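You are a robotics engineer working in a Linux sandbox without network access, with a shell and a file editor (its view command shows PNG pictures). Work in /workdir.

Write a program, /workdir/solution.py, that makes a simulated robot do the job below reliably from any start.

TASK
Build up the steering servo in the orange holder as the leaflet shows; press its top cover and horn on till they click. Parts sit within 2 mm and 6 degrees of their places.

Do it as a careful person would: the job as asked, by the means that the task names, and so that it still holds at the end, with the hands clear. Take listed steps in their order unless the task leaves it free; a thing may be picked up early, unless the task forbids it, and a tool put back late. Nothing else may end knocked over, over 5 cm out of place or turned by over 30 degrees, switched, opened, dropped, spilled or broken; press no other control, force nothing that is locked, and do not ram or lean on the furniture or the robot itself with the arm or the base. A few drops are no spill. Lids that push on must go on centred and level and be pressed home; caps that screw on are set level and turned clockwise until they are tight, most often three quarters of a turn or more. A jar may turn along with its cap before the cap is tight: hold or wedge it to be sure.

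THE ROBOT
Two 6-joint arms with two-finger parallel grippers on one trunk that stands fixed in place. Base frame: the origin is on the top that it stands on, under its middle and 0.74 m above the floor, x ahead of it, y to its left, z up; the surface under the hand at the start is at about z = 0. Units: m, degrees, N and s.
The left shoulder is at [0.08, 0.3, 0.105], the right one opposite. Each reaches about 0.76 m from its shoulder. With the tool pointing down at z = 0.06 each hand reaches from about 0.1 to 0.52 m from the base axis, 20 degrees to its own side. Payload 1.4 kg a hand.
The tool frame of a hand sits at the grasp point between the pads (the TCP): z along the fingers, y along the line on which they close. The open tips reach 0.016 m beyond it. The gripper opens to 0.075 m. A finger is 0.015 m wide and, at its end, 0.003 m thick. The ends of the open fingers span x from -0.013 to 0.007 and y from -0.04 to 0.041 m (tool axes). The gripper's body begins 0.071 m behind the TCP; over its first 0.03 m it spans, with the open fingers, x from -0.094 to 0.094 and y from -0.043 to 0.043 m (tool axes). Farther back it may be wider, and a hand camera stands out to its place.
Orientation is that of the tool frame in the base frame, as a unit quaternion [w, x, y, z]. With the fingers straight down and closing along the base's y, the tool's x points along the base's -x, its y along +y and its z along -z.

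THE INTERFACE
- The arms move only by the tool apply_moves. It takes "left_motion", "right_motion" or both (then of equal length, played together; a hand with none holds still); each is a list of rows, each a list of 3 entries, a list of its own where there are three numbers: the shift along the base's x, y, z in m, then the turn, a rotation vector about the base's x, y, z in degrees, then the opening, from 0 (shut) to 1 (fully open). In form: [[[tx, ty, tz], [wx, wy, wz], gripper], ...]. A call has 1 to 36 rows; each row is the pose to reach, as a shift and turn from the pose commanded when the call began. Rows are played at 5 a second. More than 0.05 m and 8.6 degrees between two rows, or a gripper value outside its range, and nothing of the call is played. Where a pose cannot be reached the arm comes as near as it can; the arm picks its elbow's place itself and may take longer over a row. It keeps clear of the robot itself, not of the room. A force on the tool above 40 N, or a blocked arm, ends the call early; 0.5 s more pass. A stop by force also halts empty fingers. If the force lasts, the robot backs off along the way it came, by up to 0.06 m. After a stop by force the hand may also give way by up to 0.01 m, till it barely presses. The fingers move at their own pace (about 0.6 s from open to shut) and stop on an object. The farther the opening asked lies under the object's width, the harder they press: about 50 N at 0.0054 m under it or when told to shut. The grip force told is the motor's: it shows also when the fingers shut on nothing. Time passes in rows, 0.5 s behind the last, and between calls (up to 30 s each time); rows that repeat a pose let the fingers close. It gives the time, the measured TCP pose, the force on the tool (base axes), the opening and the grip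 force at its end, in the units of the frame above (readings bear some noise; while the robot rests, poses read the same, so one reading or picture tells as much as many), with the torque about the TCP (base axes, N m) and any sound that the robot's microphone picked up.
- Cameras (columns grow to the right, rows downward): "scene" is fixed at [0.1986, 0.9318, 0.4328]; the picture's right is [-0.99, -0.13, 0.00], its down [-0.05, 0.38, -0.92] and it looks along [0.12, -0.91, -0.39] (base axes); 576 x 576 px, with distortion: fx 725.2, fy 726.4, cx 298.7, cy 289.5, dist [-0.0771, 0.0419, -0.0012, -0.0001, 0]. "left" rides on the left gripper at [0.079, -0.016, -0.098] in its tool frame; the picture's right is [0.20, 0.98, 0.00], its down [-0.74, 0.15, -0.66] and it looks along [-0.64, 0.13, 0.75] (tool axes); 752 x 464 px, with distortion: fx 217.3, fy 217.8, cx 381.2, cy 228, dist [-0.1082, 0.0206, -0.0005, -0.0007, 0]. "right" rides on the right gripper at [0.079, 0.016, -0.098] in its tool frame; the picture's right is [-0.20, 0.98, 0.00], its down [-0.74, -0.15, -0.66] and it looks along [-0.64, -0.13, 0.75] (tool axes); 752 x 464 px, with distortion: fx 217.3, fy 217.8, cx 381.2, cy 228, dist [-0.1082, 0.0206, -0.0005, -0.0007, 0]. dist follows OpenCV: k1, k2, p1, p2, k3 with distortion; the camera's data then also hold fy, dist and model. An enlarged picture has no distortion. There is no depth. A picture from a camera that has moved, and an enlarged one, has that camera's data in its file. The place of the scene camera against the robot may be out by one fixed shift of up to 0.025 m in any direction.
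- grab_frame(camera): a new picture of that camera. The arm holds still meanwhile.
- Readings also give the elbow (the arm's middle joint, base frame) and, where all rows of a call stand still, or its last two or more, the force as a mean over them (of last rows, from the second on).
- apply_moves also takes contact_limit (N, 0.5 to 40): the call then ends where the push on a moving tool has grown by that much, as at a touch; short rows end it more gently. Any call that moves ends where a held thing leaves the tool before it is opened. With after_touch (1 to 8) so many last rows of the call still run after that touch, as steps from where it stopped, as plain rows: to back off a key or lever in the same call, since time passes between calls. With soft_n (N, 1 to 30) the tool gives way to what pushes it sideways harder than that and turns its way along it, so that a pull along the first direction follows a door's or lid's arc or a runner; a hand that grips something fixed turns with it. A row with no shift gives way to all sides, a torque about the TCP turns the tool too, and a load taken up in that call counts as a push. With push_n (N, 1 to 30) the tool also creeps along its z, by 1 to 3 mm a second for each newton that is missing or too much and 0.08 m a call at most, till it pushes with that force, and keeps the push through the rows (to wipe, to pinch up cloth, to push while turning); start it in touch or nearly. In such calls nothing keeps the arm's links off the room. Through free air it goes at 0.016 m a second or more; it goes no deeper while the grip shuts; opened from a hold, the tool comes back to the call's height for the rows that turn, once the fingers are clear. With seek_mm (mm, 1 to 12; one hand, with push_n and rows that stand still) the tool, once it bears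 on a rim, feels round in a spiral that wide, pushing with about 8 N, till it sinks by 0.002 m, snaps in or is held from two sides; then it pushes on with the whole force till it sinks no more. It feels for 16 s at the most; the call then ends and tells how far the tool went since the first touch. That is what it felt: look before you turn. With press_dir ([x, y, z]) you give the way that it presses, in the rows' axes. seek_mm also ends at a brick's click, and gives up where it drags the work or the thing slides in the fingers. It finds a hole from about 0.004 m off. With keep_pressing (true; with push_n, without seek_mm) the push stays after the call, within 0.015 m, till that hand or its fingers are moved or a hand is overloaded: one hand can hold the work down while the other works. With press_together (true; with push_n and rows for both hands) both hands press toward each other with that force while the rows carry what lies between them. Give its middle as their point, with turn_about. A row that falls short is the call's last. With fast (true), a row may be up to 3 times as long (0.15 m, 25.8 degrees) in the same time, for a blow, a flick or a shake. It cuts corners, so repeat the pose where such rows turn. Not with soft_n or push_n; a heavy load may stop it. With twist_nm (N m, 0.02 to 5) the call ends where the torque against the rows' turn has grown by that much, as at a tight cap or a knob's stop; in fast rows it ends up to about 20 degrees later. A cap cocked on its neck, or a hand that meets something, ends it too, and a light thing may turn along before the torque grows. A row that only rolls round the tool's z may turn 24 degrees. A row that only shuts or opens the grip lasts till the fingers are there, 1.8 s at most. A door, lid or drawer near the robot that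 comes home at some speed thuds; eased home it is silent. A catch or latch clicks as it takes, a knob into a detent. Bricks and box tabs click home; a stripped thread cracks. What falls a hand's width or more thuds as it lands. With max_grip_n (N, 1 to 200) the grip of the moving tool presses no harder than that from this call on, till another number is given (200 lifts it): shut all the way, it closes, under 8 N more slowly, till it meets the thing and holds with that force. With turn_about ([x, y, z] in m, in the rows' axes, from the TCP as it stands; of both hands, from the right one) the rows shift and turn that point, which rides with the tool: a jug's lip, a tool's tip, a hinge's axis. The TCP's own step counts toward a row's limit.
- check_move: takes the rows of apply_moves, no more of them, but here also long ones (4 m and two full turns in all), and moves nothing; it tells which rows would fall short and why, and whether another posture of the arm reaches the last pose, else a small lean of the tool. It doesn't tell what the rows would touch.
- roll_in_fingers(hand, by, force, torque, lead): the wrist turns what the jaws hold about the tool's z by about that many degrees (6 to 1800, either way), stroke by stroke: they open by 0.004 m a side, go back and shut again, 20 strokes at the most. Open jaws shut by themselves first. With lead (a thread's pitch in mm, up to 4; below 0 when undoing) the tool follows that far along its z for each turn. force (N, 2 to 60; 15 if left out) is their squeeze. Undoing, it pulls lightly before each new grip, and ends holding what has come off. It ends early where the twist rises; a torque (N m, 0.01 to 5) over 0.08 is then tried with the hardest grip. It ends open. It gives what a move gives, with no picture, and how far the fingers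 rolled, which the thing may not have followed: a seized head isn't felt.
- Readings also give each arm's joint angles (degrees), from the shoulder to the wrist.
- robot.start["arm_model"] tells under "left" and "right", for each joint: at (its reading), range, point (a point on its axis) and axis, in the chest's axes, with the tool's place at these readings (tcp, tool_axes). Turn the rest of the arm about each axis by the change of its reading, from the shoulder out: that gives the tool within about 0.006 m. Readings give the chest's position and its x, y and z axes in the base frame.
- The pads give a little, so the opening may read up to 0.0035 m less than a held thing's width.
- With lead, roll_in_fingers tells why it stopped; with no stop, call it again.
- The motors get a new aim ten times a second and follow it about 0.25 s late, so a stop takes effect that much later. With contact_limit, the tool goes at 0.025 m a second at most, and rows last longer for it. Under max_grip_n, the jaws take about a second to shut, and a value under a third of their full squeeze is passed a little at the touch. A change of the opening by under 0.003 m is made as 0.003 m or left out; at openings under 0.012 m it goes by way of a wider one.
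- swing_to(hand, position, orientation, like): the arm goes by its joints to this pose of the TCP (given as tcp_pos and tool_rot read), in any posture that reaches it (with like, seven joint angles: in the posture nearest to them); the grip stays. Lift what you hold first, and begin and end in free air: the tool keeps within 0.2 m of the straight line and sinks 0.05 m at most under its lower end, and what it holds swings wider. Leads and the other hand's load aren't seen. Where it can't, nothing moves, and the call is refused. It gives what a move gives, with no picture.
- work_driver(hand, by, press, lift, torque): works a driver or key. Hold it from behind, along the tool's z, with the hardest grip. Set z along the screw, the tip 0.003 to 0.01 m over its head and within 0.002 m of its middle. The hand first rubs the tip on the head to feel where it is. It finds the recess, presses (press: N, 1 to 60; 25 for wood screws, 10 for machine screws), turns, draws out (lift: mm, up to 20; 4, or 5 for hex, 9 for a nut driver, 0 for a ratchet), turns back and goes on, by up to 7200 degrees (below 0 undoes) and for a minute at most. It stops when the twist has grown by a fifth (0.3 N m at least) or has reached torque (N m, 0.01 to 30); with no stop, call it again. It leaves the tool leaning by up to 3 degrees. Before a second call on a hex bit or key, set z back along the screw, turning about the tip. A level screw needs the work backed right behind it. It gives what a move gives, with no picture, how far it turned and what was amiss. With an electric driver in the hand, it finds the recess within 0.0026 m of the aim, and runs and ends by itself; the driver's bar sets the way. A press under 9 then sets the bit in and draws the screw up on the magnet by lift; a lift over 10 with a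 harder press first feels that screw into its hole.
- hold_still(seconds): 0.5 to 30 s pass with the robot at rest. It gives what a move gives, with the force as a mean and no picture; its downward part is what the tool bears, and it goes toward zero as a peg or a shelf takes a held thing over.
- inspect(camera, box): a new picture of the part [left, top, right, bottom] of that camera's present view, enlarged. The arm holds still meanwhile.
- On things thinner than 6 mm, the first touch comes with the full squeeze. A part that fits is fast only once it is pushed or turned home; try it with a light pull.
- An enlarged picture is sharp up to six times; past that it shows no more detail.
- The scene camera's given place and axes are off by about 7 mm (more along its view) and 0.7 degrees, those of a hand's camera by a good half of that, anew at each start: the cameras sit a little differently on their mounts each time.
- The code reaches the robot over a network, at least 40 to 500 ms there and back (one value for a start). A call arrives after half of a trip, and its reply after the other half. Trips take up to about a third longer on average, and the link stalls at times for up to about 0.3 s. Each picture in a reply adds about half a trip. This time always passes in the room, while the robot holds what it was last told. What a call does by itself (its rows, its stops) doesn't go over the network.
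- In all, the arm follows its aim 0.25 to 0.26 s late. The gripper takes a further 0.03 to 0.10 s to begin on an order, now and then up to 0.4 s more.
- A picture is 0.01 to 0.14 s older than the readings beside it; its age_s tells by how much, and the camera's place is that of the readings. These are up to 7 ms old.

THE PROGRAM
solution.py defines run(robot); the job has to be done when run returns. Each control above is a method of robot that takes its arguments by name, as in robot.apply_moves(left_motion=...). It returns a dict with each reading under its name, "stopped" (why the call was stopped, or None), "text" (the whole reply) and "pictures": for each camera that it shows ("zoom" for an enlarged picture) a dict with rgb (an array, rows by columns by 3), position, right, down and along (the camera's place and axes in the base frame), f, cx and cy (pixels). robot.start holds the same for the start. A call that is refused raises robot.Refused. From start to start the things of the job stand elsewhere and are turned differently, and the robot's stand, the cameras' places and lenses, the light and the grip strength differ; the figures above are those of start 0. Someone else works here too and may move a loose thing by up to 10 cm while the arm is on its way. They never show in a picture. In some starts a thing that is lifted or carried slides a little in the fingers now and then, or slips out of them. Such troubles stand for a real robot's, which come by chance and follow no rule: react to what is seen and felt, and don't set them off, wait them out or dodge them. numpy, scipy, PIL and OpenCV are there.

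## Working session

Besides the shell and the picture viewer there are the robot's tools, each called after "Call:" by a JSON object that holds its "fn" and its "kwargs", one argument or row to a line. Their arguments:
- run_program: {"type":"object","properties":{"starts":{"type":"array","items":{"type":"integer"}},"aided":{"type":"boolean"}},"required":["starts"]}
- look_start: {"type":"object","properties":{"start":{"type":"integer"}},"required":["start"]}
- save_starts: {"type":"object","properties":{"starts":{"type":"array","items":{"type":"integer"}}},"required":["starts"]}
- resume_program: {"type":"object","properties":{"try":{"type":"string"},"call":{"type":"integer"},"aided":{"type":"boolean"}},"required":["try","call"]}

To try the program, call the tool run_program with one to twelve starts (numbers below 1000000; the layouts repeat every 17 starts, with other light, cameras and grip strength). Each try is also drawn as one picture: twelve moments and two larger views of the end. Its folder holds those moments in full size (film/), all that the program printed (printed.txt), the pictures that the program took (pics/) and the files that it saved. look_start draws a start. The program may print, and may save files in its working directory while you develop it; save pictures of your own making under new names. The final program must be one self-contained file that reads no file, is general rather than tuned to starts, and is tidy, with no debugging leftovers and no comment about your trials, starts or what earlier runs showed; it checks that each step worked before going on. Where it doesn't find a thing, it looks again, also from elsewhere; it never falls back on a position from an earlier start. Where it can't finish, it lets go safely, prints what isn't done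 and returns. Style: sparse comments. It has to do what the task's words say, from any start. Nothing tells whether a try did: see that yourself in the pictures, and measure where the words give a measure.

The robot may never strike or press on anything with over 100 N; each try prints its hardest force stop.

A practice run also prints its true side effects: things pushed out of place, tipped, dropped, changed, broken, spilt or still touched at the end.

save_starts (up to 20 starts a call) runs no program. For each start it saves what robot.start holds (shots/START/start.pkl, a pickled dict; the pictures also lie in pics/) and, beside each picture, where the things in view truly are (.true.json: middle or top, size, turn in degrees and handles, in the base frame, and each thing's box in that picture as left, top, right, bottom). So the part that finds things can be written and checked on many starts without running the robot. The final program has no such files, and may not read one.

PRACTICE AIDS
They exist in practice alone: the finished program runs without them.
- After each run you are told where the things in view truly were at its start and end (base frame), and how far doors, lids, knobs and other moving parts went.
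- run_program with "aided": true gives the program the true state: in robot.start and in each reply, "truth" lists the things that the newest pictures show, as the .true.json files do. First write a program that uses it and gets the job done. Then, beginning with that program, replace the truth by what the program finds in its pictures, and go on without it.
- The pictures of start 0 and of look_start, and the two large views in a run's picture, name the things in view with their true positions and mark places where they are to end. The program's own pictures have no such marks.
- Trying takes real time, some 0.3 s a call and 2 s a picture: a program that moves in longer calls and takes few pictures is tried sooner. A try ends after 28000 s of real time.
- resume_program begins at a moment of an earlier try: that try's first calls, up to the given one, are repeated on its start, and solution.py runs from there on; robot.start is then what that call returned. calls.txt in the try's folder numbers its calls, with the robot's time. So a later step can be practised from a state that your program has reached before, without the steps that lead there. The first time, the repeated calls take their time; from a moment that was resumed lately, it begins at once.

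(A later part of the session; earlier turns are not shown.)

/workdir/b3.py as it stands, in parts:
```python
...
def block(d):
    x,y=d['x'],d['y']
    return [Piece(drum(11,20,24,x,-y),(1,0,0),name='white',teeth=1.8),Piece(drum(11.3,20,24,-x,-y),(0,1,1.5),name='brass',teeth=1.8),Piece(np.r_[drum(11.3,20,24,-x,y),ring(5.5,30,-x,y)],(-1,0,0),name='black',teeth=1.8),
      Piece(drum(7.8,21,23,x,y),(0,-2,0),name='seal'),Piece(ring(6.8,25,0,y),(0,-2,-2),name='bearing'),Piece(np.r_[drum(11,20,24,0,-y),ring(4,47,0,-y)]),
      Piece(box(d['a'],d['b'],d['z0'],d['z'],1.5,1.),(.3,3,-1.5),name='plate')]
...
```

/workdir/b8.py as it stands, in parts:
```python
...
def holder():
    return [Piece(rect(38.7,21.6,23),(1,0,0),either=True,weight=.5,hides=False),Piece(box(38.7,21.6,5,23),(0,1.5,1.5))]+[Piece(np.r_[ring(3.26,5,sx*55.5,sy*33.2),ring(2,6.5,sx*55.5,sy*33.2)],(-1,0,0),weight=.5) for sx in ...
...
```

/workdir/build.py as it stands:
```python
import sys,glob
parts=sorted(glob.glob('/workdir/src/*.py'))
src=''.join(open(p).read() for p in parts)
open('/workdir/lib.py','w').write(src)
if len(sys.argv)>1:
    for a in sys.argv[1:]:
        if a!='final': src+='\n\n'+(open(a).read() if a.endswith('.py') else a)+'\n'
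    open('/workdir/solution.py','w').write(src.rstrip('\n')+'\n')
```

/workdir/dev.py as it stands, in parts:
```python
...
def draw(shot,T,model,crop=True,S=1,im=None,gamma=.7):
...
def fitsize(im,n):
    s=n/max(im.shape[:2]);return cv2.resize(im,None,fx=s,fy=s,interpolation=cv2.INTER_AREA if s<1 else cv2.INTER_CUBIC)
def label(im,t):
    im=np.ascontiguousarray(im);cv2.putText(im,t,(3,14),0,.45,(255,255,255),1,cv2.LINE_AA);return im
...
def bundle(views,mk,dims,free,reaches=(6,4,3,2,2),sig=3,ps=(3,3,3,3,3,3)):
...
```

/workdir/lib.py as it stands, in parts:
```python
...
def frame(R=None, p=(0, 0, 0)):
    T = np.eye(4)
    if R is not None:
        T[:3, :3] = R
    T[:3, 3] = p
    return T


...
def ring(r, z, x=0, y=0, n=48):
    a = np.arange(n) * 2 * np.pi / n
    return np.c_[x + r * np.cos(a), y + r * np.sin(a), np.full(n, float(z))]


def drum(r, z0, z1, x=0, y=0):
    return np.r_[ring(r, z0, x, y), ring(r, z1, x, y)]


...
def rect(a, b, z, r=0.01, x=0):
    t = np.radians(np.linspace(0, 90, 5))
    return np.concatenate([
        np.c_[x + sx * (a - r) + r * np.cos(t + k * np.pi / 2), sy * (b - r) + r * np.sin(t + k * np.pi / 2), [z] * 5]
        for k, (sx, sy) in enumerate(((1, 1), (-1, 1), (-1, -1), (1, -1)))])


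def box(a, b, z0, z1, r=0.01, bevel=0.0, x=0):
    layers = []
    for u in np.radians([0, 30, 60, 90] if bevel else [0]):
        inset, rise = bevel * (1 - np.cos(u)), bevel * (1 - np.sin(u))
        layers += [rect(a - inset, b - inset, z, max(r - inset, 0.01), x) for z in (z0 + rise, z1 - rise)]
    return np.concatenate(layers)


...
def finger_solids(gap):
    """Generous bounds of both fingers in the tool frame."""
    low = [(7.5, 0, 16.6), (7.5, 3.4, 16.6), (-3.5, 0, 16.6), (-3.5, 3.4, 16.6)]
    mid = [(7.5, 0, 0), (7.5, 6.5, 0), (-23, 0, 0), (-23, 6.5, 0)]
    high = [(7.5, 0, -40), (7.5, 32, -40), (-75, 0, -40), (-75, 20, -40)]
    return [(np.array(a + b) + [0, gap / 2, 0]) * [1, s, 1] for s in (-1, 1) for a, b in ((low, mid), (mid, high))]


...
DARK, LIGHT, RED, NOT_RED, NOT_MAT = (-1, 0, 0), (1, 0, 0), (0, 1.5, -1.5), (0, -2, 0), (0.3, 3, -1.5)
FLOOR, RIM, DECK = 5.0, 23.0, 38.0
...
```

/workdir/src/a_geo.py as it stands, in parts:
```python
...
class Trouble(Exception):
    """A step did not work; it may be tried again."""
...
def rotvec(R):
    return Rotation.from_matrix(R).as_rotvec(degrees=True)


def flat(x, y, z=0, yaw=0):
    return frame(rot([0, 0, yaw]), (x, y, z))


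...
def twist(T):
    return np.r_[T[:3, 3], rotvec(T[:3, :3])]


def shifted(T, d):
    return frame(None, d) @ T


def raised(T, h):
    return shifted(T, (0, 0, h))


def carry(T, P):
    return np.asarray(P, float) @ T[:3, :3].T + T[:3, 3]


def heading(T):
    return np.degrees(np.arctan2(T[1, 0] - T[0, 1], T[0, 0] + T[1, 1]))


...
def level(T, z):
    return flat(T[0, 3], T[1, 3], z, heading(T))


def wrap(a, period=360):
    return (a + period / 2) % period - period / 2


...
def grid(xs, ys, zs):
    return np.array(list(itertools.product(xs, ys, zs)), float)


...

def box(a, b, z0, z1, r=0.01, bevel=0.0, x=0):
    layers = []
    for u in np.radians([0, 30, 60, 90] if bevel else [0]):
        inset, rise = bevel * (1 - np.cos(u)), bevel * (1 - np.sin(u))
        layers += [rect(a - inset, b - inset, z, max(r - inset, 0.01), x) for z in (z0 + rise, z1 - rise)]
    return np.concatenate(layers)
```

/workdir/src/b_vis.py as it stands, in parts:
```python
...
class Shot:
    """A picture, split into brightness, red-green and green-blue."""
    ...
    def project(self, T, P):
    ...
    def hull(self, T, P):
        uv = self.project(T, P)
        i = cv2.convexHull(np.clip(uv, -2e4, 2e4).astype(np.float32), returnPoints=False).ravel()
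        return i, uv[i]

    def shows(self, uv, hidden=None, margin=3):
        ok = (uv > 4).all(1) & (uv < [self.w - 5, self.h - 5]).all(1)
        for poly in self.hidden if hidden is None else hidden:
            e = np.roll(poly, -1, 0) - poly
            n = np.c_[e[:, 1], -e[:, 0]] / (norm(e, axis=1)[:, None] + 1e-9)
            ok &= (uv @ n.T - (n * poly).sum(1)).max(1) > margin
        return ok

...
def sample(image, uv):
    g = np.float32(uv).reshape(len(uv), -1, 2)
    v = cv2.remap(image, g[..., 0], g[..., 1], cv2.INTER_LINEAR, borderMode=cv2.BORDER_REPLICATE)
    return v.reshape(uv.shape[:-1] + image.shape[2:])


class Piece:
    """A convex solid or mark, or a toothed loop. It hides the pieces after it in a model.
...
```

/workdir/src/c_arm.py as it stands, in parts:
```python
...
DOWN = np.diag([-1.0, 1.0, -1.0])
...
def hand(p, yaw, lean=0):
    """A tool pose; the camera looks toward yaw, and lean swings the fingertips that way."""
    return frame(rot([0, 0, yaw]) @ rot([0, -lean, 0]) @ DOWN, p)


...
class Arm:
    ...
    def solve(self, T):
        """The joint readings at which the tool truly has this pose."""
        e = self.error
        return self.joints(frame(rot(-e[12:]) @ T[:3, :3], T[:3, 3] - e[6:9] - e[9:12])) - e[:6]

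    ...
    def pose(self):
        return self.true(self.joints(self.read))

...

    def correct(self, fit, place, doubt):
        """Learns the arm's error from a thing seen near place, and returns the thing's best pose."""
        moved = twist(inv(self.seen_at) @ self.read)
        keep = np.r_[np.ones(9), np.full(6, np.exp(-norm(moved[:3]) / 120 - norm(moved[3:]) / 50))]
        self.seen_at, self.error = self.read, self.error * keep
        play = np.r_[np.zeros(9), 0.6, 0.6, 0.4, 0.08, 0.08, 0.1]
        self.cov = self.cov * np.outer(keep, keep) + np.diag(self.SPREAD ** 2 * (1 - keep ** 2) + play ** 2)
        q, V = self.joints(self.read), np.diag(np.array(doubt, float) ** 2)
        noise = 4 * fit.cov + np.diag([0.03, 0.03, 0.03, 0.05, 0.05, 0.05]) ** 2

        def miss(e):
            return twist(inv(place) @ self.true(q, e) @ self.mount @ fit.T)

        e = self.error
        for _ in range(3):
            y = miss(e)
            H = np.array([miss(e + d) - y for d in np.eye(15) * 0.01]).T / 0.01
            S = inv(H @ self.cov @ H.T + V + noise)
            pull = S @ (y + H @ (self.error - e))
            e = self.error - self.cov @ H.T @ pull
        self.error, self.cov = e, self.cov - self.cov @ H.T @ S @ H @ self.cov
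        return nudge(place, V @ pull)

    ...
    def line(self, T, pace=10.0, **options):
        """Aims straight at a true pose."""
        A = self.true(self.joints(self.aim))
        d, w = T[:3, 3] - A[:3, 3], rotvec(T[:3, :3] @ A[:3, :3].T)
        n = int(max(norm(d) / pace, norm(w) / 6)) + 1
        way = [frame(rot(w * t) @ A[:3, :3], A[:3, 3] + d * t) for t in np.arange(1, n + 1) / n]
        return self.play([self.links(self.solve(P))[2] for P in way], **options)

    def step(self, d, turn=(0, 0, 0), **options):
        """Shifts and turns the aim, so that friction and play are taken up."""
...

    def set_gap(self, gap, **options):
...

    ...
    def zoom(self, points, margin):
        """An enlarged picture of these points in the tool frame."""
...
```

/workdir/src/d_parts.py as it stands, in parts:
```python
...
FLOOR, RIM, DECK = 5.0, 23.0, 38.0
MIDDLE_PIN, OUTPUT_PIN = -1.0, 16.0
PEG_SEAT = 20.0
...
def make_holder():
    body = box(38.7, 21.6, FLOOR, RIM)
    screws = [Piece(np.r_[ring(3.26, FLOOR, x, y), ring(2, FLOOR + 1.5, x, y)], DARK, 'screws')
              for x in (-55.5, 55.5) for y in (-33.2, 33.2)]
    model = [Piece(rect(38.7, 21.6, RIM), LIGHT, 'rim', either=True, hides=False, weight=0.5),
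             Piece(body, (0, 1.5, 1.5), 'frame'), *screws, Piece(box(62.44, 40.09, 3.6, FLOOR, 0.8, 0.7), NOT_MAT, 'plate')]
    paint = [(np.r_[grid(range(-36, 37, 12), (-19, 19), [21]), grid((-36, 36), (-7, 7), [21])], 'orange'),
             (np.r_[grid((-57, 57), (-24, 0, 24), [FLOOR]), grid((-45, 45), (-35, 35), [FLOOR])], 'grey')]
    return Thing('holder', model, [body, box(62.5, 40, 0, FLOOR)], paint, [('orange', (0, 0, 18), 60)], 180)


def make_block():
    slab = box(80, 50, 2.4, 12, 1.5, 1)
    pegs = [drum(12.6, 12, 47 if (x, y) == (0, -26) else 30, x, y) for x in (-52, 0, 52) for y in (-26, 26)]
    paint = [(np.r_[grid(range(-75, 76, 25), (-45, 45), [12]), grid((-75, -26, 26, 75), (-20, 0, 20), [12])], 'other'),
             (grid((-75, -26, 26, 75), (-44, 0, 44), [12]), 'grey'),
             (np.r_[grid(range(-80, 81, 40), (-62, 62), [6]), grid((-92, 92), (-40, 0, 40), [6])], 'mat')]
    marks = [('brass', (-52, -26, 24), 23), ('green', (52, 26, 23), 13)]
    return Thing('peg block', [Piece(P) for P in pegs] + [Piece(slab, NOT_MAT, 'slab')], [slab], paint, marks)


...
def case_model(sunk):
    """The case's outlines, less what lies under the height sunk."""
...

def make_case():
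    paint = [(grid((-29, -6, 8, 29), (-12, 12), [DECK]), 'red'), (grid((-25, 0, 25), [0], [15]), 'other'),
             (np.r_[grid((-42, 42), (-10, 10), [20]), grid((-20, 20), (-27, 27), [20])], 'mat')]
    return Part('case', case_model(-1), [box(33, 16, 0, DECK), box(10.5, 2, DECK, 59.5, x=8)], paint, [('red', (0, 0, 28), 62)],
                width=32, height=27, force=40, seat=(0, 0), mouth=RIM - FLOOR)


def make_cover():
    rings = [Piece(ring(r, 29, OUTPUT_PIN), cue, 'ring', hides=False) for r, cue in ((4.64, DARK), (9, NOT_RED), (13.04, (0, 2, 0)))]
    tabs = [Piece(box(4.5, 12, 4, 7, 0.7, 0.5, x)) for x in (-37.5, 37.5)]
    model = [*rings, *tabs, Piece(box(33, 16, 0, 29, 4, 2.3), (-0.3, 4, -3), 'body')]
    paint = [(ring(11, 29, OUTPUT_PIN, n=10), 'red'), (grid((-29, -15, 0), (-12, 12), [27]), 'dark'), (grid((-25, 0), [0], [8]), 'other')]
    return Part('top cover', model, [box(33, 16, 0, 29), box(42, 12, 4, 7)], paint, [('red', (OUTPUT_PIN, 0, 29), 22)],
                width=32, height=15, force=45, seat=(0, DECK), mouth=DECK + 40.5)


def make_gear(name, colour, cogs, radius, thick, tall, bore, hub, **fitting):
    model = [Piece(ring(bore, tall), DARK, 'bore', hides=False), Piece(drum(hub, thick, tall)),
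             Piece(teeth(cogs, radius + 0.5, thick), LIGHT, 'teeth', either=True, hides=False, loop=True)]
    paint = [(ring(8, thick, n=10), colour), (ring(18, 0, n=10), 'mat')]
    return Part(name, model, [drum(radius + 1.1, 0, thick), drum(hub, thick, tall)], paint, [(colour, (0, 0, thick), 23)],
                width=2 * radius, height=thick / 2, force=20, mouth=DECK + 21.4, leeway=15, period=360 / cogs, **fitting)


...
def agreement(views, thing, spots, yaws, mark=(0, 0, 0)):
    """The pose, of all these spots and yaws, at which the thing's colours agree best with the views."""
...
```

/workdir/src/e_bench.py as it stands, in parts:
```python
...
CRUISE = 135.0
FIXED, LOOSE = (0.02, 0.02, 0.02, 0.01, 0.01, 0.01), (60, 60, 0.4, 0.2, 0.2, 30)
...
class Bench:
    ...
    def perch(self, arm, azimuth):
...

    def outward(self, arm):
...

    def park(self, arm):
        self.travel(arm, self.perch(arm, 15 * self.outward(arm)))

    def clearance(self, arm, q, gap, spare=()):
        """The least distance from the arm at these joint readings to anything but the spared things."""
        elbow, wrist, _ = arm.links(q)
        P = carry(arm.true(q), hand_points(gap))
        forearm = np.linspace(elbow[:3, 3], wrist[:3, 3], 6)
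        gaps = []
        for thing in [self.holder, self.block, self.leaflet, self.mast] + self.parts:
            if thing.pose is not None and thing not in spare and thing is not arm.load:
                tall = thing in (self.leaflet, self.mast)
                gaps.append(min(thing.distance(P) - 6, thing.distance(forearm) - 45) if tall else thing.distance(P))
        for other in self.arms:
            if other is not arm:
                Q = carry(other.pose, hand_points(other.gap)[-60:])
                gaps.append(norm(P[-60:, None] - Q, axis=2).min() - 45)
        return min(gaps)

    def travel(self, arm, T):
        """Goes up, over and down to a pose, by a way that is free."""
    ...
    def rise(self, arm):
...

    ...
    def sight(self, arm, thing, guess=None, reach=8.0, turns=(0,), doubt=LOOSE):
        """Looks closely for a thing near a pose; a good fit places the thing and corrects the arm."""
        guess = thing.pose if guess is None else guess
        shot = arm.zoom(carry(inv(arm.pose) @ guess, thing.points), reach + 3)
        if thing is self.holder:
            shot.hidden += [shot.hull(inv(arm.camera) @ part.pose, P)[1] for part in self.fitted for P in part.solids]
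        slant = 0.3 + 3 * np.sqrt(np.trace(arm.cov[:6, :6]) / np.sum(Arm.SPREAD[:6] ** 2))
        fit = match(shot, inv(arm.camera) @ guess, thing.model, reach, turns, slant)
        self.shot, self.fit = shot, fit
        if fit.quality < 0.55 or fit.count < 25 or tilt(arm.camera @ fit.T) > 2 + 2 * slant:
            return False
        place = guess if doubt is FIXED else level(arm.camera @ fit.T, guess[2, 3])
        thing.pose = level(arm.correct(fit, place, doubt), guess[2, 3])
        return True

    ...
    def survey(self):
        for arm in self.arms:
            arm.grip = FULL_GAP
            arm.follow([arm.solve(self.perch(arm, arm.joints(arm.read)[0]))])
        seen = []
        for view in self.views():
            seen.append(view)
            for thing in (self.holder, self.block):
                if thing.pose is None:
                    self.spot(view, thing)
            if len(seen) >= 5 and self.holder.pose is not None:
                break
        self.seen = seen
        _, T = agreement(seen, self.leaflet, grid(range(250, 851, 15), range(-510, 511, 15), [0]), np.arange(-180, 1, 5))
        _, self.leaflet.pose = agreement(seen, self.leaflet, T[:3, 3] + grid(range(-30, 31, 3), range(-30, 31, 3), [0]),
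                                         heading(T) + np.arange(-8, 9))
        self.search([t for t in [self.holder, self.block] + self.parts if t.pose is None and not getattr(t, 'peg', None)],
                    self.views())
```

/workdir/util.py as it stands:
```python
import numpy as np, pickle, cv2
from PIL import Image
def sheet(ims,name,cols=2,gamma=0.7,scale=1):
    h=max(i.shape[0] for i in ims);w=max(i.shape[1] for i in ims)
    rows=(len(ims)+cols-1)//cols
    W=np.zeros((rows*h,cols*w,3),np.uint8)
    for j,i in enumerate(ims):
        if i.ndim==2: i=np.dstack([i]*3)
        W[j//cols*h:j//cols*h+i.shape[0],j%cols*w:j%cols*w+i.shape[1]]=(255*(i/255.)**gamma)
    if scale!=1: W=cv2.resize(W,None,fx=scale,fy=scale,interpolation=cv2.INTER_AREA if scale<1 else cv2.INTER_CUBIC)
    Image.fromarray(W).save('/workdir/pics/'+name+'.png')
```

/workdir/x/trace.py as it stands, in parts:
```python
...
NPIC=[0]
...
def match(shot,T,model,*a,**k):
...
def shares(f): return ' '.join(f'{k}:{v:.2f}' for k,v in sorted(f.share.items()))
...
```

Call:
{"fn": "run_program", "kwargs": {
  "starts": [0,2,6]
}}

```text
start 0: the program ran to its end; ended at 27 s after 22 calls; force stops 0; side effects: none; picture: runs/010_start0/film.png
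truly, at the start (base frame, m): servo case middle [0.268, -0.006, 0.03], turned 123.0 degrees; servo gear middle [0.356, 0.273, 0.024], turned -123.0 degrees; servo gear middle [0.413, 0.36, 0.025], turned -123.0 degrees; servo gear middle [0.457, 0.331, 0.025], turned -123.0 degrees; output gear middle [0.385, 0.317, 0.034], turned -123.0 degrees; ball bearing middle [0.428, 0.288, 0.023], turned -123.0 degrees; dust seal middle [0.399, 0.245, 0.022], turned -123.0 degrees; servo top cover middle [0.221, -0.107, 0.015], turned 56.0 degrees; servo horn middle [0.324, 0.209, 0.006], turned -69.0 degrees; peg block middle [0.406, 0.302, 0.013], turned -123.0 degrees; notebook middle [0.191, -0.438, 0.007], turned -143.0 degrees; leaflet middle [0.562, 0.001, 0.133], turned -126.0 degrees
truly, at the end (base frame, m): servo case middle [0.268, -0.006, 0.03], turned 123.0 degrees; servo gear middle [0.356, 0.273, 0.024], turned -123.0 degrees; servo gear middle [0.413, 0.36, 0.025], turned -123.0 degrees; servo gear middle [0.457, 0.331, 0.025], turned -123.0 degrees; output gear middle [0.385, 0.317, 0.034], turned -123.0 degrees; ball bearing middle [0.428, 0.288, 0.023], turned -123.0 degrees; dust seal middle [0.399, 0.245, 0.022], turned -123.0 degrees; servo top cover middle [0.221, -0.107, 0.015], turned 56.0 degrees; servo horn middle [0.324, 0.209, 0.006], turned -69.0 degrees; notebook middle [0.191, -0.438, 0.007], turned -143.0 degrees; peg block middle [0.406, 0.302, 0.013], turned -123.0 degrees; leaflet middle [0.562, 0.001, 0.133], turned -126.0 degrees
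  f001 l holder ok q=0.98 n=452 (329.5,89.6,11.1 yaw 46.0 tilt 3.4) fix 9.3/3.3 [frame:1.00 plate:0.99 rim:0.93 screws:0.98]
  f002 l peg block ok q=1.00 n=148 (396.4,306.5,1.0 yaw -122.5 tilt 0.3) fix 0.4/0.1 [slab:1.00]
  f003 l case ok q=0.75 n=188 (265.8,-5.9,0.3 yaw 124.3 tilt 1.5) fix 0.8/0.4 [body:0.87 foot:0.56 motor:0.85 pins:0.65]
  f004 l top cover ok q=0.84 n=296 (220.0,-101.6,7.7 yaw 56.6 tilt 1.0) fix 2.7/2.1 [body:0.88 ring:0.78]
  f005 l horn ok q=0.98 n=183 (320.6,209.4,-4.1 yaw 19.8 tilt 0.4) fix 1.5/0.3 [bore:1.00 disc:0.96 holes:1.00]
[True, False] [array([ 0.1 ,  0.36,  0.66,  1.38,  1.07, -2.06,  1.14, -0.26,  0.78]), array([0., 0., 0., 0., 0., 0., 0., 0., 0.])]
= holder (314.0,100.2,0.0 yaw 46.2 tilt 0.0)
= peg block (397.3,306.2,0.0 yaw -122.4 tilt 0.0)
= leaflet (556.0,12.0,0.0 yaw -124.0 tilt 0.0)
= case (268.9,-9.3,0.0 yaw 124.8 tilt 0.0)
= top cover (211.0,-100.9,0.0 yaw 54.3 tilt 0.0)
= horn (319.4,210.5,0.0 yaw 19.6 tilt 0.0)

start 2: the program ran to its end; ended at 46 s after 35 calls; force stops 0; side effects: none; picture: runs/010_start2/film.png
truly, at the start (base frame, m): servo case middle [0.416, -0.355, 0.03], turned -92.0 degrees; servo gear middle [0.13, -0.004, 0.024], turned -125.0 degrees; servo gear middle [0.19, 0.081, 0.025], turned -125.0 degrees; servo gear middle [0.233, 0.051, 0.025], turned -125.0 degrees; output gear middle [0.16, 0.039, 0.034], turned -125.0 degrees; ball bearing middle [0.202, 0.008, 0.023], turned -125.0 degrees; dust seal middle [0.172, -0.034, 0.022], turned -125.0 degrees; servo top cover middle [0.26, -0.313, 0.015], turned 149.0 degrees; servo horn middle [0.331, -0.232, 0.006], turned -75.0 degrees; parts bin middle [0.605, 0.315, 0.063], turned -86.0 degrees; leaflet middle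 [0.579, -0.127, 0.133], turned -81.0 degrees; peg block middle [0.181, 0.024, 0.013], turned -125.0 degrees; thumb nut middle [0.32, 0.665, 0.006], turned -90.0 degrees; notebook middle [0.595, -0.625, 0.007], turned -98.0 degrees; thumb nut middle [0.27, 0.665, 0.006], turned -90.0 degrees; white body shell middle [0.605, 0.671, 0.043], turned 90.0 degrees
truly, at the end (base frame, m): servo case middle [0.416, -0.355, 0.03], turned -92.0 degrees; servo gear middle [0.13, -0.004, 0.024], turned -125.0 degrees; servo gear middle [0.19, 0.081, 0.025], turned -125.0 degrees; servo gear middle [0.233, 0.051, 0.025], turned -125.0 degrees; output gear middle [0.16, 0.039, 0.034], turned -125.0 degrees; ball bearing middle [0.202, 0.008, 0.023], turned -125.0 degrees; dust seal middle [0.172, -0.034, 0.022], turned -125.0 degrees; servo top cover middle [0.26, -0.313, 0.015], turned 149.0 degrees; servo horn middle [0.331, -0.232, 0.006], turned -75.0 degrees; peg block middle [0.181, 0.024, 0.013], turned -125.0 degrees; thumb nut middle [0.27, 0.665, 0.006], turned -90.0 degrees; thumb nut middle [0.32, 0.665, 0.006], turned -90.0 degrees; leaflet middle [0.579, -0.127, 0.133], turned -81.0 degrees; finned controller middle [0.205, 0.695, 0.011], turned -90.0 degrees; motor heat sink middle [0.12, 0.695, 0.025], turned -90.0 degrees; parts bin middle [0.605, 0.315, 0.063], turned -86.0 degrees
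  f001 l peg block ok q=1.00 n=158 (169.4,37.3,-11.5 yaw -127.7 tilt 2.6) fix 7.0/2.5 [slab:1.00]
  f002 l holder ok q=0.97 n=268 (292.3,-162.0,2.1 yaw 87.5 tilt 0.2) fix 0.5/0.2 [frame:0.98 plate:1.00 rim:1.00 screws:0.79]
  f003 l top cover NO q=0.32 n=67 (528.7,684.6,-6.1 yaw 25.1 tilt 0.8) fix 0.0/0.0 [body:0.28 ring:0.34]
  f004 r case ok q=0.70 n=98 (428.1,-353.6,-6.4 yaw -88.0 tilt 1.6) fix 4.7/1.5 [body:0.80 foot:0.62 motor:0.79 pins:0.00]
  f005 r top cover ok q=0.93 n=208 (272.7,-313.1,-0.3 yaw 151.3 tilt 1.9) fix 2.5/1.0 [body:0.90 ring:0.96]
  f006 r horn ok q=0.97 n=176 (338.4,-224.4,-1.3 yaw 16.9 tilt 1.0) fix 0.7/0.2 [bore:1.00 disc:0.93 holes:1.00]
[True, False] [array([ 0.01, -0.21, -0.35, -0.35, -2.2 ,  0.1 , -0.05,  0.54,  0.26]), array([-0.06, -0.25, -0.61, -0.11,  1.51, -0.24,  0.14, -0.64,  1.29])]
= holder (291.6,-162.0,0.0 yaw 87.4 tilt 0.0)
= peg block (172.0,23.6,-0.0 yaw -127.9 tilt 0.0)
= leaflet (559.0,-144.0,0.0 yaw -83.0 tilt 0.0)
= case (435.2,-349.6,0.0 yaw -88.0 tilt 0.0)
= top cover (268.9,-308.4,0.0 yaw 151.3 tilt 0.0)
= horn (337.3,-223.3,0.0 yaw 17.2 tilt 0.0)

start 6: the program ran to its end; ended at 29 s after 27 calls; force stops 0; side effects: none; picture: runs/010_start6/film.png
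truly, at the start (base frame, m): servo case middle [0.129, -0.008, 0.03], turned -47.0 degrees; servo gear middle [0.523, 0.288, 0.024], turned -99.0 degrees; servo gear middle [0.539, 0.391, 0.025], turned -99.0 degrees; servo gear middle [0.591, 0.383, 0.025], turned -99.0 degrees; output gear middle [0.531, 0.34, 0.034], turned -99.0 degrees; ball bearing middle [0.583, 0.332, 0.023], turned -99.0 degrees; dust seal middle [0.575, 0.28, 0.022], turned -99.0 degrees; servo top cover middle [0.418, 0.073, 0.015], turned 28.0 degrees; servo horn middle [0.273, -0.001, 0.006], turned 103.0 degrees; notebook middle [0.262, -0.368, 0.007], turned -143.0 degrees; leaflet middle [0.501, -0.047, 0.133], turned -134.0 degrees
truly, at the end (base frame, m): servo case middle [0.129, -0.008, 0.03], turned -47.0 degrees; servo gear middle [0.523, 0.288, 0.024], turned -99.0 degrees; servo gear middle [0.539, 0.391, 0.025], turned -99.0 degrees; servo gear middle [0.591, 0.383, 0.025], turned -99.0 degrees; output gear middle [0.531, 0.34, 0.034], turned -99.0 degrees; ball bearing middle [0.583, 0.332, 0.023], turned -99.0 degrees; dust seal middle [0.575, 0.28, 0.022], turned -99.0 degrees; servo top cover middle [0.418, 0.073, 0.015], turned 28.0 degrees; servo horn middle [0.273, -0.001, 0.006], turned 103.0 degrees; notebook middle [0.262, -0.368, 0.007], turned -143.0 degrees; leaflet middle [0.501, -0.047, 0.133], turned -134.0 degrees; peg block middle [0.557, 0.336, 0.013], turned -99.0 degrees
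  f001 l holder ok q=0.96 n=426 (388.6,166.2,-0.1 yaw 46.6 tilt 2.2) fix 6.0/2.2 [frame:1.00 plate:0.98 rim:0.98 screws:0.64]
  f002 l peg block ok q=0.99 n=147 (548.5,350.3,1.5 yaw -97.3 tilt 0.2) fix 0.4/0.2 [slab:0.99]
  f003 l case NO q=0.24 n=35 (329.0,-321.5,-4.3 yaw -43.5 tilt 0.5) fix 0.0/0.0 [body:0.29 foot:0.18]
  f004 l top cover NO q=0.33 n=37 (349.2,-361.5,-6.9 yaw -158.4 tilt 1.1) fix 0.0/0.0 [body:0.33]
  f005 l horn ok q=0.97 n=188 (278.8,0.9,-5.4 yaw 14.5 tilt 0.5) fix 1.4/0.6 [bore:0.89 disc:0.96 holes:1.00]
  f006 l case ok q=0.81 n=224 (131.4,-13.1,-0.5 yaw -45.4 tilt 0.6) fix 0.8/0.2 [body:0.79 foot:0.90 motor:1.00 pins:0.62]
  f007 l top cover ok q=0.81 n=149 (412.6,82.8,7.5 yaw 28.4 tilt 0.9) fix 1.9/0.8 [body:0.72 ring:0.93]
[True, False] [array([ 0.03,  0.17, -0.02,  0.97,  1.17,  0.15, -0.01, -0.37,  1.74]), array([0., 0., 0., 0., 0., 0., 0., 0., 0.])]
= holder (388.5,178.9,0.0 yaw 46.7 tilt 0.0)
= peg block (548.9,349.9,0.0 yaw -97.3 tilt 0.0)
= leaflet (505.0,-30.0,0.0 yaw -131.0 tilt 0.0)
= case (132.0,-12.6,0.0 yaw -45.5 tilt 0.0)
= top cover (415.5,82.1,0.0 yaw 30.2 tilt 0.0)
= horn (278.6,-0.1,0.0 yaw 14.8 tilt 0.0)
```

```bash
cd /workdir && cat >> dev.py <<'EOF'
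def loadfit(path):
    d=pickle.load(open(path,'rb'));s=Shot.__new__(Shot);s.__dict__.update(d['shot']);s.rgb=cv2.imdecode(d['png'],1)
    r, g, b = cv2.split(cv2.GaussianBlur(s.rgb.astype(np.float32), (0, 0), 0.7));t = r + g + b + 30
    s.ch = np.dstack([np.log(t), (r - g) / t, (g - b) / t]);d['shot']=s
    M=[]
    for m in d['model']:
        p=Piece.__new__(Piece);p.__dict__.update(m);M.append(p)
    d['model']=M
    return d
def fits(paths,name='a',cols=3,n=450,gamma=.6,S=2):
    ims=[]
    for p in paths:
        d=loadfit(p);ims.append(label(fitsize(draw(d['shot'],d['fit'],d['model'],S=S,gamma=gamma),n),p.split('/')[1][4:]+' '+p[-8:-4]))
    sheet(ims,name,cols,1)
EOF
cat > v.py <<'EOF'
from dev import *
import sys
P=[];o={}
for a in sys.argv[1:]:
    if '=' in a: k,v=a.split('=');o[k]=eval(v)
    elif '_' in a: run=a
    else: P.append(f'runs/{run}/f{int(a):03d}.pkl')
fits(P,**o)
EOF
python3 v.py 010_start0 3 4 010_start6 6 7 010_start2 4 5
```

```text
(no output)
```

View /workdir/pics/a.png

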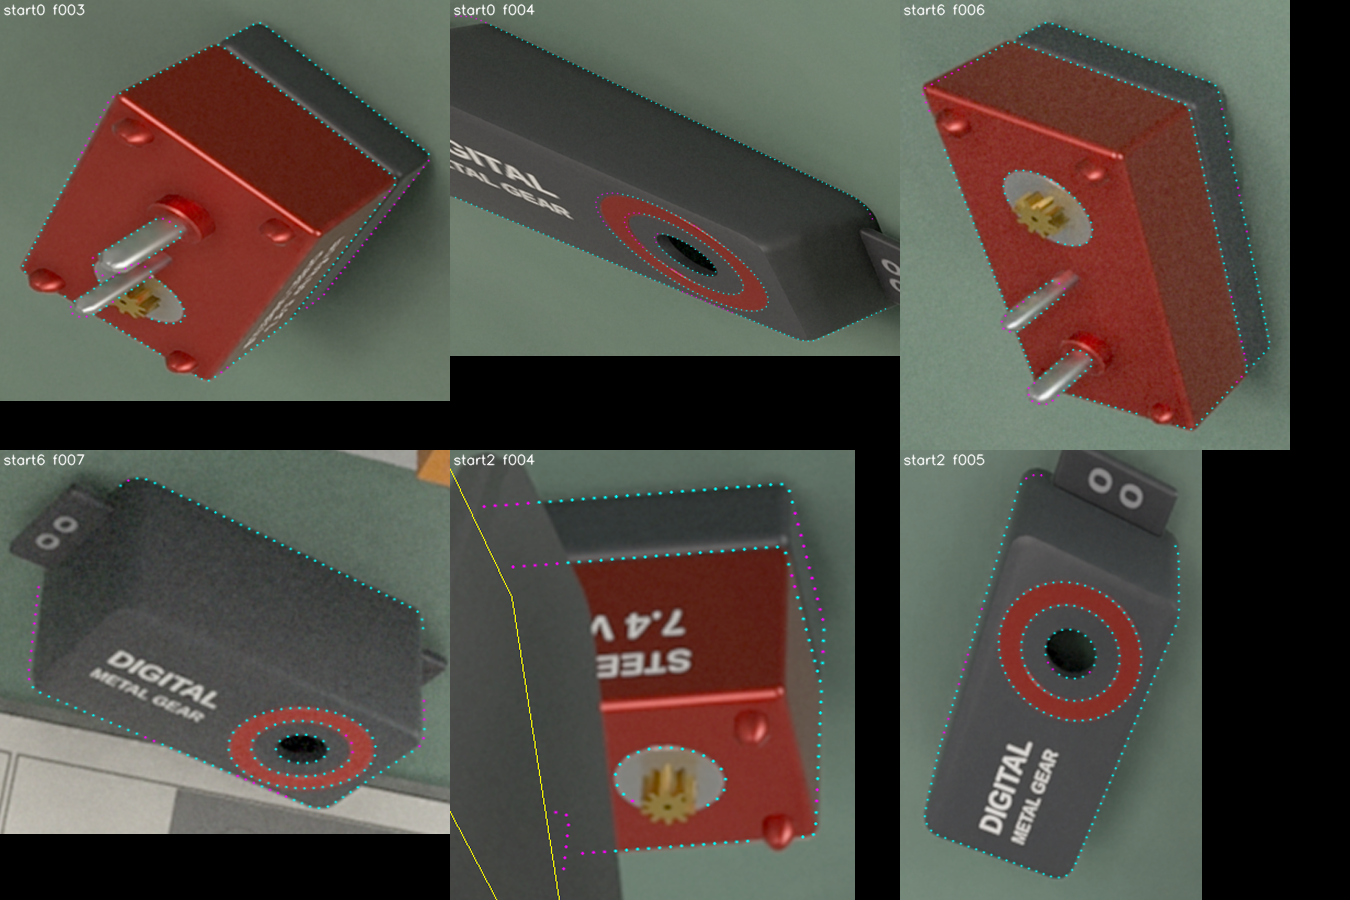

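```bash
cd /workdir && cat > t5.py <<'EOF'
from dev import *
L=pickle.load(open('runs/005_start0/exp2.pkl','rb'));obs=pickle.load(open('obs.pkl','rb'))
mount=None
def views(name,idx):
    V=[]
    for i,(n,r,T,told) in zip(idx,[o for o in obs if o[0]==name]):
        s=Shot(L[i][2]);w,x,y,z=r['left_tool_rot'];tool=frame(Rotation.from_quat([x,y,z,w]).as_matrix(),np.array(r['left_tcp_pos'])*1e3)
        m=inv(tool)@s.told;m[:3,3]=[80.4,-13.1,-98];s.hidden=[s.hull(inv(m),P)[1] for P in finger_solids(75)];V.append((s,T))
    return V
def rbox(a,b,z0,z1,r,b0,b1):
    lay=[]
    for u in np.radians([0,22,45,68,90]):
        lay+=[rect(a-b0*(1-np.cos(u)),b-b0*(1-np.cos(u)),z0+b0*(1-np.sin(u)),max(r-b0*(1-np.cos(u)),.01)),rect(a-b1*(1-np.cos(u)),b-b1*(1-np.cos(u)),z1-b1*(1-np.sin(u)),max(r-b1*(1-np.cos(u)),.01))]
    return np.concatenate(lay)
def cover(d):
    rings = [Piece(ring(r, 29, d['x']), cue, n, hides=False) for r, cue,n in ((d['rh'], DARK,'h'), (d['ri'], NOT_RED,'i'), (d['ro'], (0, 2, 0),'o'))]
    tabs = [Piece(box(5, 13, 2, 9, 0.7, 0.5, x)) for x in (-37.5, 37.5)]
    return [*rings, *tabs, Piece(rbox(d['a'], d['b'], d['z0'], 29, d['r'], d['b0'],d['b1']), (-0.3, 4, -3), 'body')]
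V=views('cover',range(24,28))
V+=[(d['shot'],d['fit']) for d in map(loadfit,['runs/010_start0/f004.pkl','runs/010_start2/f005.pkl','runs/010_start6/f007.pkl'])]
D=dict(a=33,b=16,z0=0,r=3.5,b0=1,b1=2.3,x=16,rh=4.64,ri=9,ro=13)
D,Ts=bundle(V,cover,D,[k for k in D if k!='a'],reaches=(8,6,4,3,2,2,2),ps=(20,20,20,3,3,3))
ims=[fitsize(draw(s,T,cover(D),S=2,gamma=.5),450) for (s,_),T in zip(V[:3],Ts)]
print([(norm(b[:3,3])/norm(a[1][:3,3])).round(3) for a,b in zip(V,Ts)])
def case(d):
    pins = [Piece(np.r_[drum(r, DECK + 5, DECK + h-r*.8, x), ring(r*.8, DECK + h-r*.35, x),ring(r*.4,DECK+h,x)], NOT_RED, 'pins', weight=0.3,above=DECK+7)
            for r, x,h in ((d['r1'], d['x1'],d['h1']), (d['r2'], d['x2'],d['h2']))]
    studs = [Piece(drum(2.6, DECK, DECK + 2.5, x, y)) for x in (-28.5, 28.5) for y in (-11, 11)]
    return [*pins, Piece(drum(3.6, DECK, DECK + 5, -15.8)), Piece(ring(d['rd'], DECK, d['xd']), NOT_RED, 'motor'), *studs,
             Piece(rbox(d['a'], d['b'], d['zb'], DECK, d['r'], .3,d['b1']), RED, 'body'),Piece(rbox(d['a'], d['b'], d['z0'], d['zb'], d['r'], d['b0'],.3), (-0.5, 0, -1), 'foot')]
V=views('case',range(20,24))+[(d['shot'],d['fit']) for d in map(loadfit,['runs/010_start0/f003.pkl','runs/010_start6/f006.pkl'])]
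D=dict(a=32.95,b=15.9,zb=11.5,z0=0,r=1.2,b0=.7,b1=.7,rd=7.3,xd=-15.8,r1=1.5,r2=2,x1=-1,x2=16,h1=21.3,h2=21.3)
D,Ts=bundle(V,case,D,[k for k in D if k!='a'],reaches=(8,6,4,3,2,2,2),ps=(20,20,20,3,3,3))
print([(norm(b[:3,3])/norm(a[1][:3,3])).round(3) for a,b in zip(V,Ts)])
ims+=[fitsize(draw(s,T,case(D),S=2,gamma=.5),450) for (s,_),T in zip(V[:3],Ts)]
sheet(ims,'a',3,1)
EOF
python3 t5.py
```

```text
b=15.92(0.03) z0=-0.09(0.07) r=3.93(0.09) b0=-0.06(0.06) b1=2.33(0.09) x=16.00(0.04) rh=4.63(0.02) ri=8.95(0.02) ro=13.07(0.02)
body:0.95/0.12 h:0.96/0.12 i:0.99/0.25 o:0.99/0.15
[np.float64(1.001), np.float64(1.001), np.float64(1.001), np.float64(1.0), np.float64(1.025), np.float64(1.0), np.float64(1.023)]
b=15.92(0.02) zb=12.56(0.09) z0=-0.58(0.31) r=1.62(0.09) b0=2.33(0.46) b1=1.74(0.11) rd=7.24(0.02) xd=-15.56(0.05) r1=1.60(0.04) r2=2.10(0.04) x1=-1.06(0.10) x2=16.06(0.09) h1=20.55(0.33) h2=21.16(0.30)
body:0.98/0.13 foot:0.86/0.14 motor:1.00/0.16 pins:0.80/0.29
[np.float64(1.001), np.float64(0.999), np.float64(0.999), np.float64(1.003), np.float64(1.0), np.float64(0.991)]
```

```bash
cd /workdir && python3 - <<'EOF'
p='src/a_geo.py';s=open(p).read()
a=s.index("def box(")
s=s[:a]+'''def box(a, b, z0, z1, r=0.01, top=0.0, bottom=0.0, x=0):
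    """A box with half sides a and b, rounded at its upright, top and bottom edges."""
    layers = []
    for z, bevel, inward in ((z0, bottom, 1), (z1, top, -1)):
        for u in np.radians([0, 22, 45, 68, 90] if bevel else [0]):
            inset = bevel * (1 - np.cos(u))
            layers.append(rect(a - inset, b - inset, z + inward * bevel * (1 - np.sin(u)), max(r - inset, 0.01), x))
    return np.concatenate(layers)


'''
open(p,'w').write(s)
p='src/d_parts.py';s=open(p).read()
s=s.replace("FLOOR, 0.8, 0.7)","FLOOR, 0.8, 0.7, 0.7)").replace("12, 1.5, 1)","12, 1.5, 1, 1)")
a=s.index("    pins = [Piece(");b=s.index("def make_case")
s=s[:a]+'''    pins = [Piece(np.r_[drum(r, DECK, DECK + 21 - 0.8 * r, x), ring(0.8 * r, DECK + 21 - 0.35 * r, x), ring(0.4 * r, DECK + 21, x)],
                  NOT_RED, 'pins', weight=0.3, above=DECK + 7) for r, x in ((1.55, MIDDLE_PIN), (2.05, OUTPUT_PIN))]
    studs = [Piece(drum(2.6, DECK, DECK + 2.5, x, y)) for x in (-28.5, 28.5) for y in (-11, 11)]
    return [*pins, Piece(drum(3.6, DECK, DECK + 5, -15.6)), Piece(ring(7.24, DECK, -15.6), NOT_RED, 'motor'), *studs,
            Piece(box(32.95, 15.92, 12.5, DECK, 1.6, 1.6, 0.3), RED, 'body', above=sunk),
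            Piece(box(32.95, 15.92, 0, 12.5, 1.6, 0.3, 1.6), (-0.5, 0, -1), 'foot', above=sunk)]


'''+s[b:]
s=s.replace("((4.64, DARK), (9, NOT_RED), (13.04, (0, 2, 0)))","((4.63, DARK), (8.95, NOT_RED), (13.07, (0, 2, 0)))")
s=s.replace("box(4.5, 12, 4, 7, 0.7, 0.5, x)","box(5, 13, 2, 9, x=x)").replace("box(33, 16, 0, 29, 4, 2.3)","box(33, 15.92, 0, 29, 4, 2.33)")
s=s.replace("mouth=DECK + 21.4","mouth=DECK + 21")
open(p,'w').write(s)
p='src/c_arm.py';s=open(p).read()
s=s.replace('''        noise = 4 * fit.cov + np.diag([0.03, 0.03, 0.03, 0.05, 0.05, 0.05]) ** 2
''','''        ray = np.r_[fit.T[:3, 3] @ fit.T[:3, :3], 0, 0, 0]
        noise = 4 * fit.cov + np.outer(ray, ray) * (0.1 / size) ** 2 + np.diag([0.03] * 3 + [12 / size] * 3) ** 2
''').replace("def correct(self, fit, place, doubt):","def correct(self, fit, size, place, doubt):")
open(p,'w').write(s)
p='src/e_bench.py';s=open(p).read()
s=s.replace("arm.correct(fit, place, doubt)","arm.correct(fit, np.ptp(thing.points, axis=0).max(), place, doubt)")
s=s.replace('''        _, T = agreement(seen''','''        _, T = agreement(seen''')
s=s.rstrip('\n')+'''
        self.read_holder()

    def read_holder(self):
        """Turns the holder's x toward OUTPUT: its lettering is then on the side of -y."""
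        arm = min(self.arms, key=lambda a: norm(a.base - self.holder.pose[:2, 3]))
        self.take_turn(arm)
        out = self.holder.pose[:2, 3] - arm.base
        for roll in (60, -60, 90, -90, 0):
            T = hand(self.holder.pose[:3, 3] + [0, 0, CRUISE - 20], np.degrees(np.arctan2(out[1], out[0])) + roll)
            if self.comfort(arm, T, arm.gap) < 0:
                continue
            self.travel(arm, T)
            if self.sight(arm, self.holder, reach=25):
                ink = [self.ink(side) for side in (-1, 1)]
                print('ink', ink)
                if max(ink) > 0.06 and min(ink) < max(ink) / 3:
                    self.holder.pose = self.holder.pose @ flat(0, 0, 0, 0 if ink[0] > ink[1] else 180)
                    return
        raise Trouble('cannot read the holder')

    def ink(self, side):
        uv = self.shot.project(self.fit.T, grid(np.arange(-35, 35, 0.25), side * np.arange(27, 35, 0.25), [FLOOR]))
        strip = sample(self.shot.ch, uv.reshape(280, -1, 2))[..., 0]
        marks = cv2.morphologyEx(strip, cv2.MORPH_BLACKHAT, np.ones((9, 9))) > 0.15
        return np.mean(marks.ravel() & self.shot.shows(uv))

    def take_turn(self, arm):
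        """Gets the other arm out of the way."""
        for other in self.arms:
            if other is not arm:
                self.park(other)

    def comfort(self, arm, T, gap, spare=()):
        """The least margin, of the joints and to other things, at a pose and on the way up from it."""
        poses = [raised(T, h) for h in np.linspace(0, max(CRUISE - T[2, 3], 0), 3)]
        slack = min(arm.slack(P) for P in poses) - 3
        return slack if slack < 0 else min(slack, *(self.clearance(arm, arm.solve(P), gap, spare) for P in poses))


'''
s=s.replace('''            for other in self.arms:
                if other is not arm:
                    self.park(other)
            for azimuth''','''            self.take_turn(arm)
            for azimuth''')
s=s.replace('''        self.travel(arm, self.perch(arm, 15 * self.outward(arm)))
''','''        T = self.perch(arm, 15 * self.outward(arm))
        if norm(T[:3, 3] - arm.pose[:3, 3]) > 20:
            self.travel(arm, T)
''')
open(p,'w').write(s)
EOF
cat > src/f_job.py <<'EOF'
# ---------------------------------------------------------------- the job

PAD = np.array([2.0, 0.0, 13.0])


class Job(Bench):

    def grasp(self, part, pose, yaw, lean):
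        """The tool pose that holds a part standing at this pose."""
        T = hand(carry(pose, (0, 0, part.height)), yaw, lean)
        return T @ frame(None, -PAD)

    def seat(self, part):
        if part is self.case:
            return raised(self.holder.pose, FLOOR)
        return self.case.pose @ flat(part.seat[0], 0, part.seat[1])

    def plan(self, part):
        """The arm, the lean and the hand's yaws for taking and for fitting a part."""
        options, seat, axis = [], self.seat(part), heading(self.holder.pose)
        for arm, lean in itertools.product(self.arms, (0, 10, 20, 30, 38)):
            def rate(pose, yaw, spare):
                return min(self.comfort(arm, self.grasp(part, pose, yaw, lean), part.width + 16, spare), 12)

            built = [part, self.holder] + self.fitted
            if part.leeway == 0:
                pairs = [(heading(part.pose) + a, axis + a) for a in (0, 180)]
                rated = [(min(rate(part.pose, a, [part]), rate(seat, b, built)), a, b) for a, b in pairs]
            else:
                out = part.pose[:2, 3] - arm.base
                takes = np.degrees(np.arctan2(out[1], out[0])) + np.arange(-105, 106, 15)
                take = max((rate(part.pose, a, [part]) - abs(i - 7) * 0.1, a) for i, a in enumerate(takes))
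                turns = [a for a in range(-180, 180, 15) if abs(wrap(a, 180)) <= part.leeway]
                if part.period == 45:
                    turns = np.arange(-180, 180, 45) + wrap(take[1] - heading(part.pose), 45)
                put = max((rate(seat, axis + a, built) - abs(wrap(a, 180)) * 0.02 - 0.5 * (abs(a) > 90), axis + a) for a in turns)
                rated = [(min(take[0], put[0]) + 0.1 * (take[0] + put[0]), take[1], put[1])]
            options += [(r - lean * 0.12 - (arm is not self.arms[0]), arm, lean, a, b) for r, a, b in rated]
        best = max(options, key=lambda o: o[0])
        print('plan', part.name, round(best[0], 1), best[1].side, np.array(best[2:]))
        return best[1:]

    def over(self, T):
        return raised(T, max(CRUISE - T[2, 3], 0))

    def glide(self, arm, T, **options):
        """Moves the tool to a pose by what is missing."""
        now = arm.pose
        return arm.step(T[:3, 3] - now[:3, 3], rotvec(T[:3, :3] @ now[:3, :3].T), **options)

    def take(self, part):
        if part.peg:
            part.pose = self.block.pose @ flat(*part.peg, PEG_SEAT)
        arm, lean, yaw, put = self.plan(part)
        self.take_turn(arm)
        arm.grip = part.width + 16
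        self.travel(arm, self.over(self.grasp(part, part.pose, yaw, lean)))
        before = heading(part.pose)
        if part.peg:
            if not self.sight(arm, self.block, reach=25, turns=(-3, 0, 3)):
                raise Trouble('the peg block is not where it was')
            part.pose = self.block.pose @ flat(*part.peg, PEG_SEAT)
        elif not self.sight(arm, part, reach=25, turns=(-6, 0, 6)):
            raise Trouble(f'the {part.name} is not where it was')
        arm.line(raised(self.grasp(part, part.pose, yaw, lean), 22), pace=20)
        for height in (0, 0, 0, 0):
            if not self.sight(arm, part, reach=4, doubt=(3, 3, 0.2, 0.1, 0.1, 5)):
                raise Trouble(f'the {part.name} is not where it was')
            if not part.leeway:
                yaw += wrap(heading(part.pose) - yaw, 180)
            goal = self.grasp(part, part.pose, yaw, lean)
            miss = twist(inv(goal) @ arm.pose)
            print('  miss', miss)
            if (np.abs(miss[:3]) < (1.5, 0.8, 0.9)).all():
                break
            self.glide(arm, goal)
        stood = inv(arm.pose) @ part.pose
        arm.set_gap(0, max_grip_n=part.force)
        print('  gap', arm.gap, arm.reply[arm.side + '_finger_force'])
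        part.held, arm.load = shifted(stood, (0, -stood[1, 3], 0)), part
        arm.step((0, 0, 12), pace=4)
        self.rise(arm)
        return arm, put

    def check_load(self, arm):
        """Sees how the part sits in the fingers."""
        part, arm.load = arm.load, None
        shot = arm.zoom(carry(part.held, part.points), 4)
        arm.load = part
        fit = match(shot, inv(arm.mount) @ part.held, part.model, 3, slant=3)
        print('  load f%03d' % NPIC[0], round(fit.quality, 2), fit.count, twist(inv(part.held) @ arm.mount @ fit.T), (arm.mount @ fit.T)[:3, 3], shares(fit), arm.gap)
        if fit.quality < 0.5:
            raise Trouble(f'the {part.name} is not in the fingers')
        part.held = arm.mount @ fit.T

    def stance(self, arm, height):
        """The tool pose that holds the load upright over its seat."""
        part, seat = arm.load, self.seat(arm.load)
        if part.leeway:
            seat = seat @ flat(0, 0, 0, heading(inv(seat) @ arm.pose @ part.held))
        return raised(seat, height) @ inv(part.held)

    def place(self, arm, yaw):
        part = arm.load
        self.check_load(arm)
        turn = yaw - heading(arm.pose @ DOWN4)
        goal = level(self.seat(part), self.seat(part)[2, 3]) @ flat(0, 0, 0, 0)
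        if part.leeway:
            goal = flat(*goal[:3, 3], heading(arm.pose @ part.held) + turn)
        self.travel(arm, self.over(goal @ inv(part.held)))
        self.check_load(arm)
        self.sight(arm, self.holder, reach=20, doubt=FIXED)
        mouth = part.mouth - part.seat[1]
        arm.line(self.stance(arm, mouth + 8), pace=15)
        aim = mouth + 2
        for _ in range(25):
            self.sight(arm, self.holder, reach=4, doubt=FIXED)
            at = twist(inv(self.seat(part)) @ self.stance(arm, 0) @ part.held)
            now = inv(self.stance(arm, 0) @ part.held) @ arm.pose @ part.held
            miss, load = twist(now), arm.read[2, 3] - arm.aim[2, 3]
            print('  at', miss, 'mouth', mouth, 'load', round(load, 1), arm.force)
            if load > 3.5 or miss[2] < 0.5:
                break
            if norm(miss[:2]) < 0.35 or miss[2] < mouth - 1.5:
                aim = max(min(aim, miss[2]) - (3.5 if miss[2] > mouth - 1.5 else 6), -1)
            self.glide(arm, self.stance(arm, aim), pace=2)
        self.check_load(arm)
        arm.step((0, 0, max(load - 1, 0)))
        arm.set_gap(part.width + 7)
        part.pose, arm.load = self.seat(part), None
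        arm.step((0, 0, 25), pace=8)
        if part is self.case:
            part.model = case_model(RIM - FLOOR + 1)
        self.sight(arm, self.holder, reach=4, doubt=FIXED)
        shot = arm.zoom(carry(inv(arm.pose) @ part.pose, part.points), 8)
        fit = match(shot, inv(arm.camera) @ part.pose, part.model, 6, np.arange(0, part.period, 2) if part.peg and part.period else (0,), 0.5)
        print('  set f%03d' % NPIC[0], round(fit.quality, 2), twist(inv(part.pose) @ arm.camera @ fit.T), shares(fit))
        if part is self.case:
            part.pose = level(arm.camera @ fit.T, FLOOR)
        self.fitted.append(part)


DOWN4 = frame(DOWN)


def run(robot):
    job = Job(robot)
    job.survey()
    for part in job.parts:
        print('==', part.name)
        job.place(*job.take(part))
    job.park(job.arms[0])
EOF
python3 build.py x/trace.py && python3 -c "import solution"
```

```text
(no output)
```

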